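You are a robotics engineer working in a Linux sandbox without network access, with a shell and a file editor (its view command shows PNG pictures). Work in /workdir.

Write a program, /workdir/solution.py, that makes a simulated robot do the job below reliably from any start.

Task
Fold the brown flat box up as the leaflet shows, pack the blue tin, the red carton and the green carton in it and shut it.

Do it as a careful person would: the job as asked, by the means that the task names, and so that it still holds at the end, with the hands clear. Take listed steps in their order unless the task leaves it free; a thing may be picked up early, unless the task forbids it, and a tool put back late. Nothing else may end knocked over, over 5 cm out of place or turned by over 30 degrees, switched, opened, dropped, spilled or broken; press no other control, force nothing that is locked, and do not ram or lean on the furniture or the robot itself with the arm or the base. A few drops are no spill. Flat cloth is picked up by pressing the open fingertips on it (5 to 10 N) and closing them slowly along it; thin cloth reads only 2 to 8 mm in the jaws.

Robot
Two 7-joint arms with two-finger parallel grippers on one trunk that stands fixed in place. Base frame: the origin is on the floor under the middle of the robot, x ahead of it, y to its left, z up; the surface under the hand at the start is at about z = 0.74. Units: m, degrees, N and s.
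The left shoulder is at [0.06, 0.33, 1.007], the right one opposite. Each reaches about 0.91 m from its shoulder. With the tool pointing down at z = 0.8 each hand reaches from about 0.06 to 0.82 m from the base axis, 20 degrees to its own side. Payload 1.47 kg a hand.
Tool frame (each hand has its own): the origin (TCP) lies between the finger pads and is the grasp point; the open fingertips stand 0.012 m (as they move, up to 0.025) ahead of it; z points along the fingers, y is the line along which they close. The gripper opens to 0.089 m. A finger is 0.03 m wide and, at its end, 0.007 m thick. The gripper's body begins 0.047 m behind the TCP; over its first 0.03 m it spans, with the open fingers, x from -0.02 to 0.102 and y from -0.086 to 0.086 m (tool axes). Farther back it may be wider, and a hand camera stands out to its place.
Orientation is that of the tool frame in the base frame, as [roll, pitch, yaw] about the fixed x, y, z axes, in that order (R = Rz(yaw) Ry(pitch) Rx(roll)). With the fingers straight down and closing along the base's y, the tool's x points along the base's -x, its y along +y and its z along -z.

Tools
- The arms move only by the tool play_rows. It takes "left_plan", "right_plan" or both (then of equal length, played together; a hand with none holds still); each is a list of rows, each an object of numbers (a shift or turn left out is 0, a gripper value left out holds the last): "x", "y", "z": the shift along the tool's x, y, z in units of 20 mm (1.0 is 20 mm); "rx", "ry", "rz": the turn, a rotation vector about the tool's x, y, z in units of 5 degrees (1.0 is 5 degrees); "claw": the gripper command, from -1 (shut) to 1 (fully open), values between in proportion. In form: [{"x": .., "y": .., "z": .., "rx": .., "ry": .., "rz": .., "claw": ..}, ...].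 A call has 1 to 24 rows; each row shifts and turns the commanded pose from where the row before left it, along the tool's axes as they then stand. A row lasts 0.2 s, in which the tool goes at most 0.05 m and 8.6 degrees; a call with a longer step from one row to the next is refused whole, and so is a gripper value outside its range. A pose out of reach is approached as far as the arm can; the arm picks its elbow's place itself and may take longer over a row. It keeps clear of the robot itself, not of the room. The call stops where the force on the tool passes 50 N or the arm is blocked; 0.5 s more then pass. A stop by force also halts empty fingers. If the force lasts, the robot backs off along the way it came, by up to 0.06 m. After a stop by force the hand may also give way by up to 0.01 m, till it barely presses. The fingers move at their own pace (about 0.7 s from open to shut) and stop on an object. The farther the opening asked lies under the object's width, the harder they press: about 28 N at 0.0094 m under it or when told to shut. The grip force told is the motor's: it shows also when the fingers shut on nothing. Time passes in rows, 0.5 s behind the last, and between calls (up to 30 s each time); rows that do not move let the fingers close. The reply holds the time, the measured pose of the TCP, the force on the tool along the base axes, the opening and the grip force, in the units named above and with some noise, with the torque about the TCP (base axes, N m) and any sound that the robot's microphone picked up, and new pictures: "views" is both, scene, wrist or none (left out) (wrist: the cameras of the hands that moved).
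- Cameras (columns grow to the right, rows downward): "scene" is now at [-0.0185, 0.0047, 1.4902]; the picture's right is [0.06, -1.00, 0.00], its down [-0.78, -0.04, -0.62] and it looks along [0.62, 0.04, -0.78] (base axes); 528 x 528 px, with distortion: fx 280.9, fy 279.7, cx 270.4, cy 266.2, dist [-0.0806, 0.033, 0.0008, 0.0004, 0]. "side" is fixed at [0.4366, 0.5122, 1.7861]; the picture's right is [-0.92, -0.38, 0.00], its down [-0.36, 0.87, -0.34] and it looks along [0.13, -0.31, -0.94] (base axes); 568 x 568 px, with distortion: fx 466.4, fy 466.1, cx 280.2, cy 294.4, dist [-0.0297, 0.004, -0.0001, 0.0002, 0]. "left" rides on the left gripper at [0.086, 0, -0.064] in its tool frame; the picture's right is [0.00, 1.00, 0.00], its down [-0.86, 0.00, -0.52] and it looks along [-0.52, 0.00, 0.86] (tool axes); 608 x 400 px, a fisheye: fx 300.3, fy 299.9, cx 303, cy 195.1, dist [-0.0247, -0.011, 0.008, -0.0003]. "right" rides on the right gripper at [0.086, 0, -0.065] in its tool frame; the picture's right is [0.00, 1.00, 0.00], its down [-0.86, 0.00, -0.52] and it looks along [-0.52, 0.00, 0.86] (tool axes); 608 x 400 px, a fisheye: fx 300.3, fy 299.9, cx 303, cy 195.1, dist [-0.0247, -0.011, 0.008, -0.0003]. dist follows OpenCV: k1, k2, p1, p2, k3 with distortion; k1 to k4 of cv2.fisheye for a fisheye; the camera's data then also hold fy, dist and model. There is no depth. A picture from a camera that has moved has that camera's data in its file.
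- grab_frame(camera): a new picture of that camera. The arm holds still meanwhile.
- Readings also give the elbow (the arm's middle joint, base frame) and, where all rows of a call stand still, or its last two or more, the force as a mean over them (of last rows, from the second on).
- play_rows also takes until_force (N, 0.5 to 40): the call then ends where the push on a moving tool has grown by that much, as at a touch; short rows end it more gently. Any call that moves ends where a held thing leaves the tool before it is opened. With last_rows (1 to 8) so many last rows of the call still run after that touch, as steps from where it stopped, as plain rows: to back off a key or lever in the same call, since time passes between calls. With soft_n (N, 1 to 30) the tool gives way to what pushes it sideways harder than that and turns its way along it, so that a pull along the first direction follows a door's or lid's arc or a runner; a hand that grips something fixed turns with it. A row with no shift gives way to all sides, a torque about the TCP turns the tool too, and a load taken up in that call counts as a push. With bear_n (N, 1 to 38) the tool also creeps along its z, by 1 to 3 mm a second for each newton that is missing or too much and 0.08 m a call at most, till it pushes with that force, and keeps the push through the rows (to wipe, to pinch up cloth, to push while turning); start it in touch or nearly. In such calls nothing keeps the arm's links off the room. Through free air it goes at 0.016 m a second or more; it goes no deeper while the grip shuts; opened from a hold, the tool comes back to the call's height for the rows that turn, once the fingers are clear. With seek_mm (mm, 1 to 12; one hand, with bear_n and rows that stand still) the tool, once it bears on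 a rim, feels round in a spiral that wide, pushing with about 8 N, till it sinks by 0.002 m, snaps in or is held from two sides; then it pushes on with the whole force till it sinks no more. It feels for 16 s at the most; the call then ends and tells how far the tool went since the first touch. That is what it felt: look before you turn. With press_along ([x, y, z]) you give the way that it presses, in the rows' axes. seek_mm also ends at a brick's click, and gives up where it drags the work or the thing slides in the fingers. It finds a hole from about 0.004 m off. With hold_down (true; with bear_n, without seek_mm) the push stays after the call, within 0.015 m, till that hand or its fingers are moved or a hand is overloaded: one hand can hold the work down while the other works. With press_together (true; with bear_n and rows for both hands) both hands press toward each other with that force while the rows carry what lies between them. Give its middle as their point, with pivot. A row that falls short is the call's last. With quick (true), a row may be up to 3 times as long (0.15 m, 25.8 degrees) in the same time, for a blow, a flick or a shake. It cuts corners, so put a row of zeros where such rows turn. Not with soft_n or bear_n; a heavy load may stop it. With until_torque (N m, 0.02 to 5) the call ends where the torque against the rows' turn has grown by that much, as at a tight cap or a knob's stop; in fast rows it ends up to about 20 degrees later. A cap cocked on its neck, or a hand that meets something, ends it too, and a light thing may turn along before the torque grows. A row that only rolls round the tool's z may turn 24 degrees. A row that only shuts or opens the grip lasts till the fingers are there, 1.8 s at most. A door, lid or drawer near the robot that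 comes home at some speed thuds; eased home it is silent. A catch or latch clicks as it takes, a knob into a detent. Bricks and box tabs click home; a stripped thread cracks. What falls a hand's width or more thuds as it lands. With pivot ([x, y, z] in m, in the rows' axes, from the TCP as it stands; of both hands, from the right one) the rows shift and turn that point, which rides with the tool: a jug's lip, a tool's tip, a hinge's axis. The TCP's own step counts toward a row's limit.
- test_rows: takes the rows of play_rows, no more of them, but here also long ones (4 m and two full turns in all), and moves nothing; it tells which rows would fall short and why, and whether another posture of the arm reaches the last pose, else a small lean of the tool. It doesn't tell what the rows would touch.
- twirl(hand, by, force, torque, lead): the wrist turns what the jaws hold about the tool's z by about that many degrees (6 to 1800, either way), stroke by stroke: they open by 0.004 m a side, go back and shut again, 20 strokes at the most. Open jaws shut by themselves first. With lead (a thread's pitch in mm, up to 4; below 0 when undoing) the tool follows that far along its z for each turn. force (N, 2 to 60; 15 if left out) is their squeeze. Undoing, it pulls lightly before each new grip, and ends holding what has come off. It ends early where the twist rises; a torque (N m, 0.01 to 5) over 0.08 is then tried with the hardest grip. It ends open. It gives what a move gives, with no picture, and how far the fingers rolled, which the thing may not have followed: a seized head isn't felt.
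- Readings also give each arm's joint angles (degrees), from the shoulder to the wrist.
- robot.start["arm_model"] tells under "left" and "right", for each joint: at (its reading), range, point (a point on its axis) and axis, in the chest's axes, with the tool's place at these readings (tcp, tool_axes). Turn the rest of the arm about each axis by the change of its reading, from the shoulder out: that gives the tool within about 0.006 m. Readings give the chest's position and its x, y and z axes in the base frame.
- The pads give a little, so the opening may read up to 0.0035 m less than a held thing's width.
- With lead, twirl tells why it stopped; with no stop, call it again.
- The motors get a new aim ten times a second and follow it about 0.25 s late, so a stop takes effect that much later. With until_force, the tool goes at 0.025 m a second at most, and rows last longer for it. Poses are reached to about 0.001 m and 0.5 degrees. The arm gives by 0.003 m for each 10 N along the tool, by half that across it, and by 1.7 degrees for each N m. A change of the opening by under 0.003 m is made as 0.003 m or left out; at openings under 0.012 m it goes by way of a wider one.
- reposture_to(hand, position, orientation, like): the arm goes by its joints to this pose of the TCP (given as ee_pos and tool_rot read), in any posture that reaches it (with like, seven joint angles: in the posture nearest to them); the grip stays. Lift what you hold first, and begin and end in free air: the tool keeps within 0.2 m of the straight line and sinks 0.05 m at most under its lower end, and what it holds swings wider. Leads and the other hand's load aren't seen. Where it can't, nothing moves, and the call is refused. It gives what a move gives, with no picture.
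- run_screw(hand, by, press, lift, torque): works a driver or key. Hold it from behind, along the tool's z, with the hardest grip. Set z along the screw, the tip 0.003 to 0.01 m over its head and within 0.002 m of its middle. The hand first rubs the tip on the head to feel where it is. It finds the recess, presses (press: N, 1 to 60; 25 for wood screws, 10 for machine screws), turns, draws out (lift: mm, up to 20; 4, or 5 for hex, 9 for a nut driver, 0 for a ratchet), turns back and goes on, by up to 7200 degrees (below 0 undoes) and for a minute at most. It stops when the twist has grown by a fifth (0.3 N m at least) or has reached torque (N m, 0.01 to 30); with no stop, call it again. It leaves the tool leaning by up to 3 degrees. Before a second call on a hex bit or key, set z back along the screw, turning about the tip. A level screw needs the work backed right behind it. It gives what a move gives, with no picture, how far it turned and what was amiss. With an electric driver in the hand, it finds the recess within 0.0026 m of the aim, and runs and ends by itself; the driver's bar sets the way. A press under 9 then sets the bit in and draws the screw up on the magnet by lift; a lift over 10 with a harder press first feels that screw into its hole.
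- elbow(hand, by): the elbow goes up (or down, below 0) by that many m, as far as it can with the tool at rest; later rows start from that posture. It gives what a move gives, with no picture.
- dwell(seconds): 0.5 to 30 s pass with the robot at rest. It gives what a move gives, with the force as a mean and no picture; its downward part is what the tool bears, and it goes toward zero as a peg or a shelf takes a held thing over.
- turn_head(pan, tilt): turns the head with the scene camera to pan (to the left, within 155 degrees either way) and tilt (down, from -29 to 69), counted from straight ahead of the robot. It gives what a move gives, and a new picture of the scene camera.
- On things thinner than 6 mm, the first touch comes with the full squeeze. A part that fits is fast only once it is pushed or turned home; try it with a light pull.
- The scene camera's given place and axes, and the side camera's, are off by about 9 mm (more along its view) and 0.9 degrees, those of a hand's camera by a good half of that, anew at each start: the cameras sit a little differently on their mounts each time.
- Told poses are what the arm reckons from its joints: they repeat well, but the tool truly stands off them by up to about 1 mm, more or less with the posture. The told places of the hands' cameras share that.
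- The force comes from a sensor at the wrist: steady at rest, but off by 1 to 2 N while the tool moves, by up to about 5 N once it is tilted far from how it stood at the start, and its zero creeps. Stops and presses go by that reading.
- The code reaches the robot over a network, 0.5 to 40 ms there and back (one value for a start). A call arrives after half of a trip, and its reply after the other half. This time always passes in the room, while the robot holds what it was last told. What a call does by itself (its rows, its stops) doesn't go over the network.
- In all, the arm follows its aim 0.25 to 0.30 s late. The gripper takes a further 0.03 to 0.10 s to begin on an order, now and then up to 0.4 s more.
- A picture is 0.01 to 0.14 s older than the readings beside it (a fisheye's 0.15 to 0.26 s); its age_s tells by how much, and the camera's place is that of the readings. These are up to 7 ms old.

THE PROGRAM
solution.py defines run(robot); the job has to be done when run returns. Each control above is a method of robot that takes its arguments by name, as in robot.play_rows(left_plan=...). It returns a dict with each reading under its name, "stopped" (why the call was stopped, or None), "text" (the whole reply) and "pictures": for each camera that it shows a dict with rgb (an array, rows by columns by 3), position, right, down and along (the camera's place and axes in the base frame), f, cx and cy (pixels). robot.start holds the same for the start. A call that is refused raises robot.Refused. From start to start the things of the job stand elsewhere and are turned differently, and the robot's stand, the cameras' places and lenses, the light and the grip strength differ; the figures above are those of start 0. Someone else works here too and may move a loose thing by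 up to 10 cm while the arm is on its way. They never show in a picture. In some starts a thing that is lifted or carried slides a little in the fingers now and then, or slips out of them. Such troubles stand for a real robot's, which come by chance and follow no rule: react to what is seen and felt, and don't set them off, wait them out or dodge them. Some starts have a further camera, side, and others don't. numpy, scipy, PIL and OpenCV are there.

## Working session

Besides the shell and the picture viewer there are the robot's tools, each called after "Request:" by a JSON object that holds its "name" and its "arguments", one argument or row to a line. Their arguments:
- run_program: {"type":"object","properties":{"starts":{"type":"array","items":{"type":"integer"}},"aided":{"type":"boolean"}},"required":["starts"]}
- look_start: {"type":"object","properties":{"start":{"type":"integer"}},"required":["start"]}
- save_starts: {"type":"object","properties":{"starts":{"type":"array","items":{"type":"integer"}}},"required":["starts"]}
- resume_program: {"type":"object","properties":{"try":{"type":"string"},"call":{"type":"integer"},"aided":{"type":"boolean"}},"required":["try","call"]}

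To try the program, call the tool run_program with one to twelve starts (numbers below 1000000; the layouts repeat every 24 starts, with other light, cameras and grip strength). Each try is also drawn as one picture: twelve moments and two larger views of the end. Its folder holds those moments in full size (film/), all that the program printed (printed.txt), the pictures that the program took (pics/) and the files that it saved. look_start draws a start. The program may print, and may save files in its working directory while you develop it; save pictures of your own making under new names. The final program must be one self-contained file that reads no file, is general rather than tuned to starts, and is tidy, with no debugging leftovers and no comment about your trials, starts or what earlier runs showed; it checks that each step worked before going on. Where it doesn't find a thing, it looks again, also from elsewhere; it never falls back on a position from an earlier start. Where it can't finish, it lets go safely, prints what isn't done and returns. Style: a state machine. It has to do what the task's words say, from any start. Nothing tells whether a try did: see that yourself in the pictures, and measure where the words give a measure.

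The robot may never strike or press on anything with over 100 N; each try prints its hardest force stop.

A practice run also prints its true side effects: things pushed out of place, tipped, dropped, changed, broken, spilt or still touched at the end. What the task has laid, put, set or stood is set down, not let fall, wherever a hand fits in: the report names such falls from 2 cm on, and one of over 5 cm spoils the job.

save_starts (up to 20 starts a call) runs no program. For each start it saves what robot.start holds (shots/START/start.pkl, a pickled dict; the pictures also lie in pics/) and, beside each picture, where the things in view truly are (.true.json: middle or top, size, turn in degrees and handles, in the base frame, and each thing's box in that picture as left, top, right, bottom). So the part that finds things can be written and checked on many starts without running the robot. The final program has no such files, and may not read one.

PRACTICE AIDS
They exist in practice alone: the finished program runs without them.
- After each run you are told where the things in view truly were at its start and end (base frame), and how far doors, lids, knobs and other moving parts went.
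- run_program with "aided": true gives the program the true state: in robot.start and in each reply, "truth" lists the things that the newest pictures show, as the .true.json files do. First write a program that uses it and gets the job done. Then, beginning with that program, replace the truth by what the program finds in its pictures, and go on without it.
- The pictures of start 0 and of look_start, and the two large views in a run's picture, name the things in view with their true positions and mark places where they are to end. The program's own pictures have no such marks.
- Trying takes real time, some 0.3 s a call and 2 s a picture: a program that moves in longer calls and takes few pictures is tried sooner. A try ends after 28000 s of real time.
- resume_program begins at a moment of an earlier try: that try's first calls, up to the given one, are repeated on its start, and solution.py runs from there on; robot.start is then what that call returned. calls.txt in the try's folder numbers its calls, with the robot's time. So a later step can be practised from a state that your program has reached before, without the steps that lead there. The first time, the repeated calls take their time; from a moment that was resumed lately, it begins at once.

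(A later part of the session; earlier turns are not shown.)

```bash
cd /workdir && cat dev/debug.py dev/kin.py dev/geo.py dev/vlib.py dev/data.py dev/t1.py dev/t2.py dev/tab.py dev/layouts.py dev/g1.py
```

```text
# ---- development only
import time, sys
np.set_printoptions(precision=1, suppress=True, linewidth=220)
_T0=time.time(); _LOG=open('log.txt','w')
def log(*a):
    _LOG.write(' '.join(str(x) for x in a)+'\n'); _LOG.flush()
SHORT={'left side':'LS','right side':'RS','left front ear':'LFE','right front ear':'RFE','left back ear':'LBE','right back ear':'RBE','front wall':'FW','wall top':'WT','inner wall':'IW','back wall':'BW','lid':'LID','left lid wing':'LW','right lid wing':'RW','lid flap':'FL'}
class D: box=np.eye(4); T={}; ang={}; n=0
def true_box():
    T=D.T; P=[];Q=[]
    for k,p in (('left side',(-101.5,0)),('right side',(101.5,0)),('front wall',(0,-81.6)),('back wall',(0,81.6))):
        if 'brown flat box '+k in T: P.append(p); Q.append(np.array(T['brown flat box '+k]['pivot'][:2])*1000)
    b=T['brown flat box']; P.append((0,0)); Q.append(np.array(b['centre'][:2])*1000)
    P=np.array(P,float);Q=np.array(Q); p=P-P.mean(0); q=Q-Q.mean(0)
    yaw=np.degrees(np.arctan2((p[:,0]*q[:,1]-p[:,1]*q[:,0]).sum(),(p*q).sum())) if len(P)>2 else b['yaw']
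    R=turn(Z,yaw); return shift(*(Q.mean(0)-R[:2,:2]@P.mean(0)),740)@R
def note_truth(r):
    if 'truth' not in r: return ''
    D.T={t['name']:t for t in r['truth']}; out=''
    if 'brown flat box lid' in D.T and 'brown flat box back wall' not in D.T:
        p=carry(np.linalg.inv(D.box),1000*np.array(D.T['brown flat box lid']['pivot']))
        c=carry(np.linalg.inv(D.box),1000*np.array(D.T['brown flat box lid']['centre']))
        D.hidden=heading((c-p)[1:])-D.T['brown flat box lid']['now']
        if abs(D.hidden-D.ang.get('BW',0))>1.4: D.ang['BW']=round(D.hidden,1); out+=f" BW~{D.hidden:.0f}"
    for k,v in SHORT.items():
        t=D.T.get('brown flat box '+k)
        if t and abs(t['now']-D.ang.get(v,0))>0.9: D.ang[v]=t['now']; out+=f" {v}={t['now']:.0f}"
    if 'brown flat box' in D.T:
        d=np.linalg.inv(D.box)@true_box(); b=D.T['brown flat box']
        out+=f" box{d[:2,3]} {heading(d[:,0]):.1f}"+(f" tilt{b['tilt']}" if b['tilt'] else '')+(f" z{b['centre'][2]}" if b['centre'][2]>.7425 else '')
    return out
_call=Body.call
def _logged(self,name,**a):
    r=_call(self,name,**a); D.n+=1
    s=f"{D.n} {sys._getframe(2).f_code.co_name[:6]}/{sys._getframe(3).f_code.co_name[:8]} t{self.reading['time']:.0f}"
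    if name=='grab_frame': s+=' pic '+a['camera']
    else:
        I=np.linalg.inv(D.box)
        for h in (self.left,self.right):
            F=I[:3,:3]@h.force
            if h.side+'_plan' in a or np.linalg.norm(F)>2.5 or name=='dwell':
                s+=f" {h.side[0].upper() if h.side+'_plan' in a else h.side[0]}{carry(I@h.pose,(0,0,tip_ahead(h.opening)))} F{F}"+(f" w{h.opening:.1f}" if h.opening>.8 else '')
    extra=[l for l in r['text'].split('\n') if l and not l.startswith(('time','left_','right_','chest','head','stopped','left joints','right joints')) and name!='grab_frame']
    log(s.replace('  ',' ').replace('[ ','['),('TOUCH' if 'until_force' in a else r['stopped']) if r.get('stopped') else '',extra or '','|'+note_truth(r))
    return r
Body.call=_logged

_init=Body.__init__
def _init2(self,robot):
    robot.start.setdefault('arm_model',{'left':{'point':[[0.06,0.33,0]]},'right':{'point':[[0.06,-0.33,0]]}})
    robot.start.setdefault('chest position',[0,0,1.007])
    _init(self,robot)
Body.__init__=_init2
import sys,pickle; sys.path.insert(0,'/workdir/src')
from a_base import *
np.set_printoptions(precision=1,suppress=True,linewidth=200)
def rod(a,t):
    K=np.array([[0,-a[2],a[1]],[a[2],0,-a[0]],[-a[1],a[0],0]]); return np.eye(3)+np.sin(t)*K+(1-np.cos(t))*K@K
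class Kin:
    def __init__(s,start,side):
        m=start['arm_model'][side]; c=np.array(start['chest position'])*1000
        s.q0=np.radians(m['at']); s.ax=np.array(m['axis']); s.ax/=np.linalg.norm(s.ax,axis=1)[:,None]; s.pt=np.array(m['point'])*1000+c
        s.T=frame(Rotation.from_matrix(np.array(m['tool_axes']).T).as_matrix(),np.array(m['tcp'])*1000+c); s.rng=np.radians(m['range']); s.side=side
    def fk(s,q):
        R=np.eye(3); p=np.zeros(3); A=[];P=[]
        for i in range(7):
            A.append(R@s.ax[i]); P.append(R@s.pt[i]+p); r=rod(s.ax[i],q[i]-s.q0[i]); p=p+R@(s.pt[i]-r@s.pt[i]); R=R@r
        return frame(R,p)@s.T,np.array(A),np.array(P)
    def ik(s,T,q=None,it=60):
        if q is None:
            sg=1 if s.side=='right' else -1
            w=T[:3,3]-T[:3,2]*247-s.pt[0]; az=heading(w)
            q=np.radians([sg*az+15,0,-15,110,0,70,-sg*wrap(heading(T[:3,0])-az)])
        q=q.copy()
        for k in range(it):
            F,A,P=s.fk(q); e=np.r_[(T[:3,3]-F[:3,3])/300,Rotation.from_matrix(T[:3,:3]@F[:3,:3].T).as_rotvec()]
            if np.linalg.norm(e)<1e-4 and k>8: break
            J=np.r_[np.cross(A,F[:3,3]-P).T/300,A.T]; Ji=J.T@np.linalg.inv(J@J.T+1e-4*np.eye(6))
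            mid=s.rng.mean(1); half=(s.rng[:,1]-s.rng[:,0])/2; u=(q-mid)/half
            g=-0.3*u**9; g[2]+=-0.1*(q[2]+0.3)
            d=Ji@e+(np.eye(7)-Ji@J)@g*(k<it-10)
            q=np.clip(q+d*min(1,0.3/np.abs(d).max()),s.rng[:,0],s.rng[:,1])
        return q,np.linalg.norm(e)*300
    def balls(s,q,w=0):
        T,A,P=s.fk(q)
        B=[(carry(T,p),r) for p,r in hand_balls(w)]
        B+=[(P[5],58)]+[(P[5]+np.sign(A[4]@(P[3]-P[5]))*A[4]*d,48) for d in (70,140,210,280)]+[(P[3],60)]
        B+=[(P[1]+(P[3]-P[1])*f,58) for f in (0,.33,.66)]+[(P[0]-Z*d,65) for d in (80,160,240)]
        return np.array([b[0] for b in B]),np.array([b[1] for b in B])
def hand_balls(w=0):
    t=tip_ahead(w); B=[]
    for sg in (1,-1):
        B+=[((0,sg*(w/2+4),t-20),14),((0,sg*(w/2+14),t-52),20),((0,sg*26,-72),26)]
    return B+[((86,0,-68),24),((55,0,-105),18),((0,0,-110),42),((0,0,-165),42),((0,0,-210),44),((0,0,-250),44)]
def gap(a,b):
    d=np.linalg.norm(a[0][:,None]-b[0][None],axis=2)-a[1][:,None]-b[1][None]; i=np.unravel_index(d.argmin(),d.shape); return d.min(),i
S=pickle.load(open('/workdir/shots/16/start.pkl','rb'))
K={'L':Kin(S,'left'),'R':Kin(S,'right')}
if __name__=='__main__':
    for i in (0,15):
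        s=pickle.load(open(f'/workdir/shots/{i}/start.pkl','rb'))
        print(K['R'].fk(np.radians(s['right_joint angles']))[0][:3,3],s['right_ee_pos'])
    for x in (200,260,300,600,700,750,800):
        q,e=K['L'].ik(place((x,330,740),pointing(90))); print(x,np.degrees(q),round(e,1))
import sys; sys.path.insert(0,'/workdir/dev')
from kin import *
exec(open('/workdir/src/c_box.py').read())
from scipy.spatial import cKDTree
def grid(xs,ys,zs,step=4):
    g=[np.linspace(a,b,max(2,int(abs(b-a)/step)+1)) for a,b in (xs,ys,zs)]
    P=np.stack(np.meshgrid(*g,indexing='ij'),-1); m=np.ones(P.shape[:3],bool); m[1:-1,1:-1,1:-1]=False
    return P[m]
def hand_pts(w=0):
    t=tip_ahead(w); P={}
    f=[];k=[]
    for sg in (1,-1):
        f.append(grid((-15,15),(sg*w/2,sg*(w/2+7)),(t-11,t),3))
        f.append(grid((-15,15),(sg*w/2,sg*(w/2+15)),(t-45,t-11),3))
        for z,y in ((45,18),(52,26),(60,38),(71,52)): k.append(grid((-17,17),(sg*w/2,sg*(w/2*.8+y)),(t-z-8,t-z)))
    P['finger']=np.vstack(f); k.append(grid((-20,20),(-52-w/3,52+w/3),(-77,-50))); k.append(grid((-37,37),(-55,55),(-150,-77),6)); P['palm']=np.vstack(k)
    u=np.random.default_rng(0).normal(size=(400,3)); u/=np.linalg.norm(u,axis=1)[:,None]
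    P['cam']=np.vstack([u*24+(86,0,-68),grid((20,86),(-15,15),(-115,-85),6)])
    return P
_H={}
def panel_pts(name,step=3):
    o=np.array(PANELS[name][3],np.float32); lo,hi=o.min(0),o.max(0)
    P=np.stack(np.meshgrid(np.linspace(lo[0],hi[0],int((hi[0]-lo[0])/step)+2),np.linspace(lo[1],hi[1],int((hi[1]-lo[1])/step)+2)),-1).reshape(-1,2)
    P=P[[cv2.pointPolygonTest(o,tuple(map(float,p)),True)>-.1 for p in P]]
    return np.c_[P,np.full(len(P),1.5)]
PP={n:panel_pts(n) for n in PANELS}
def clear(T,angles,w=0,parts=('palm','cam'),skip=(),table=True):
    """least distance between hand parts (pose T in the box frame) and panels"""
    if w not in _H: _H[w]={k:cKDTree(v) for k,v in hand_pts(w).items()}
    I=np.linalg.inv(T); best=(1e9,)
    for n in PANELS:
        if n in skip: continue
        Q=carry(I@folding(n,angles),PP[n])
        for p in parts:
            d=_H[w][p].query(Q,distance_upper_bound=60)[0].min()-1.5
            if d<best[0]: best=(round(d),p,n)
    if table:
        for p in parts:
            d=carry(T,_H[w][p].data)[:,2].min()
            if d<best[0] and p!='finger': best=(round(d),p,'table')
    return best
def box(x,y,yaw): return shift(x,y,740)@turn(Z,yaw)
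import sys,time; sys.path.insert(0,'/workdir/dev'); sys.path.insert(0,'/workdir')
for f in ('a_base','b_motion','c_box','d_sight'): exec(compile(open(f'/workdir/src/{f}.py').read(),f'/workdir/src/{f}.py','exec'))
from data import load
from mont import mont
np.set_printoptions(precision=2,suppress=True,linewidth=200)
def truebox(truth):
    T={t['name']:t for t in truth}; P=[];Q=[]
    for k,p in (('left side',(-101.5,0)),('right side',(101.5,0)),('front wall',(0,-81.6)),('back wall',(0,81.6))):
        if 'brown flat box '+k in T: P.append(p); Q.append(np.array(T['brown flat box '+k]['pivot'][:2])*1000)
    b=T['brown flat box']; P.append((0,0)); Q.append(np.array(b['centre'][:2])*1000)
    P=np.array(P,float);Q=np.array(Q); p=P-P.mean(0); q=Q-Q.mean(0)
    yaw=np.degrees(np.arctan2((p[:,0]*q[:,1]-p[:,1]*q[:,0]).sum(),(p*q).sum())) if len(P)>2 else b['yaw']
    return np.r_[Q.mean(0)-turn(Z,yaw)[:2,:2]@P.mean(0),yaw]
S12=(0,2,4,5,6,9,12,14,15,17,18,23)
import pickle,glob,cv2,numpy as np
def load(run):
    S=pickle.load(open(glob.glob(f'/workdir/runs/{run}/**/shots.pkl',recursive=True)[0],'rb'))
    for s in S: s['pic']['rgb']=cv2.imdecode(s['pic']['rgb'],1)
    return S
from vlib import *
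from vis import loadpic
import json
P=lambda s:np.array([s['x'],s['y'],s['yaw']])
res={}
for s in S12:
    S=load(f'036_start{s}'); V=[View(d['camera'],d['pic']) for d in S]; tb=truebox(S[0]['truth'])
    t=time.time(); sg=Sight(); g=sg.search_blank(V[0]); t1=time.time()-t
    vs=[V[0]]+V[3:]
    st=sg.calibrate(vs,g)
    print(s,P(g)-tb,P(st)-tb,[f'{h}/{f:.2f}' for h,f in (sg.support([v],st) for v in vs)],'R',sg.mounts['right'].round(1),f'{t1:.1f} {time.time()-t:.1f}')
    for v in vs[1:]:
        m=sg.match(v,st,3); r=sg.misses(v,st,m)
        for p,q,e in zip(m[0],m[1],r): res.setdefault((p,round(q[0],1),round(q[1],1)),[]).append(e)
import pickle; pickle.dump(res,open('v/res.pkl','wb'))
for s in range(24):
    v=View('scene',loadpic(f'/workdir/shots/{s}/pics/000_scene.png')); tb=truebox(json.load(open(f'/workdir/shots/{s}/pics/000_scene.true.json'))['things'])
    print(s,(P(Sight().search_blank(v))-tb).round(),end=' ')
from vlib import *
# mean warmth of the blank in its own frame, over all starts, with the model outline
acc=0;cnt=0; k=3
xs,ys=np.arange(165,-165,-1/k),np.arange(335,-200,-1/k)
G=np.stack([*np.meshgrid(xs,ys,indexing='ij'),np.full((len(xs),len(ys)),2.2)],-1)
for s in S12:
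    S=load(f'036_start{s}'); V=[View(d['camera'],d['pic']) for d in S]
    sg=Sight(); vs=[V[0]]+V[3:]; st=sg.calibrate(vs,sg.search_blank(V[0]))
    for v in vs[1:]:
        W=carry(standing(st),G); uv=v.project(W,sg.mounts[v.camera]); c=sample(v.lens['rgb'].astype(np.float32),uv)
        d=W-v.pose[:3,3]; w=(d[...,2]**2/(d**2).sum(2))**4*(c.mean(2)>70)
        acc=acc+c*w[...,None]; cnt=cnt+w
im=np.clip(acc/np.maximum(cnt,1e-9)[...,None],0,255).astype(np.uint8)[...,::-1].copy()
for n,(_,_,_,o) in PANELS.items():
    p=np.array([((335-y)*k,(165-x)*k) for x,y in o]); cv2.polylines(im,[np.int32(p*16)],True,(0,0,255),1,cv2.LINE_AA,4)
cv2.imwrite('v/a.png',im)
import json,glob,pickle
for s in range(24):
    T={}
    for f in glob.glob(f'shots/{s}/pics/*.true.json'):
        for t in json.load(open(f))['things']: T[t['name']]=t
    if s==0: print([k for k in T if not k.startswith('brown')])
    def p(n):
        t=T.get(n)
        return f"({t['centre'][0]*1000:4.0f},{t['centre'][1]*1000:4.0f},{t.get('yaw',0):4.0f})" if t else '      -         '
    st=pickle.load(open(f'shots/{s}/start.pkl','rb'))
    print(f"{s:2d}",'box',p('brown flat box'),'board',p('goods board'),'tin',p('blue tin'),[ (k,p(k),T[k].get('size')) for k in T if not k.startswith(('brown','blue tin','red carton','green carton','goods'))][:3], 'head',st['head pan, tilt'] if 'head pan, tilt' in st else '')
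print(st.keys())
import sys; sys.path.insert(0,'/workdir')
from vis import *; from mont import mont
import json
ims=[]
for s in range(24):
    c=loadpic(f'shots/{s}/pics/000_side.png')
    S=0.0033
    im=ortho(c,[0.95,0.75,0.741],[0,-S,0],[-S,0,0],380,260)
    def px(x,y): return (int((0.75-y)/S),int((0.95-x)/S))
    for x in (0.2,0.4,0.6,0.8): cv2.line(im,px(x,0.75),px(x,-0.5),(0,255,255),1)
    for y in (-0.2,0,0.2,0.4,0.6): cv2.line(im,px(0.1,y),px(0.95,y),(0,255,255) if y else (0,0,255),1)
    cv2.circle(im,px(0.06,-0.33),int(0.70/S),(255,0,0),1)
    cv2.putText(im,str(s),(5,20),0,0.7,(0,0,255),2)
    ims.append(im)
cv2.imwrite('v/a.png',np.vstack([np.hstack(ims[i*4:i*4+4]) for i in range(6)]))

import pickle
def run(robot):
    body = Body(robot); L, R = body.left, body.right
    note_truth(robot.start); box = D.box = true_box()
    shots = []
    def both(paths, **o):
        rows = {h: h.rows(p, 45, 8.4) for h, p in paths.items()}
        n = max(len(r) for r in rows.values())
        for f in range(0, n, 24):
            r = body.call('play_rows', **{h.side + '_plan': (r + [{}] * n)[f:min(n, f + 24)] for h, r in rows.items()})
        for h, p in paths.items(): h.aim = p[-1]
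    def snap(*cams):
        for c in cams:
            r = body.call('grab_frame', camera=c)
            p = dict(r['pictures'][c]); p['rgb'] = cv2.imencode('.png', p['rgb'])[1]
            shots.append(dict(camera=c, pic=p, pose=None if c == 'scene' else getattr(body, c).pose, truth=r.get('truth')))
    both({h: [frame(h.aim[:3, :3], (350, y, 1080))] for h, y in ((L, 330), (R, -330))})
    log(L.read('joint angles'), R.read('joint angles'))
    for h, y, cam, like in ((L, 540, 100, (-10, -30, -30, 150, 0, 40, 55)), (R, -480, -100, (0, -30, -30, 150, 0, 40, 65))):
        r = body.call('reposture_to', hand=h.side, position=[0.28, y / 1000, 1.02], orientation=[180, 0, cam], like=list(like))
        h.aim = h.pose
        log(h.read('joint angles'), h.read('elbow'))
    r = body.call('turn_head', pan=10, tilt=58)
    snap('scene', 'left', 'right')
    def at(x, y, z, cam): return box @ frame(pointing(cam)[:3, :3], (x, y, z))
    for l, r in ((at(0, 150, 230, 80), at(-40, -160, 230, -90)), (at(30, 40, 200, -45), at(-170, -60, 200, 180))):
        both({L: L.way(L.aim, l), R: R.way(R.aim, r)})
        log(L.read('joint angles'), R.read('joint angles'))
        body.wait(0.5)
        snap('left', 'right')
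    pickle.dump(shots, open('shots.pkl', 'wb'))
    log('real', round(time.time() - _T0))
```

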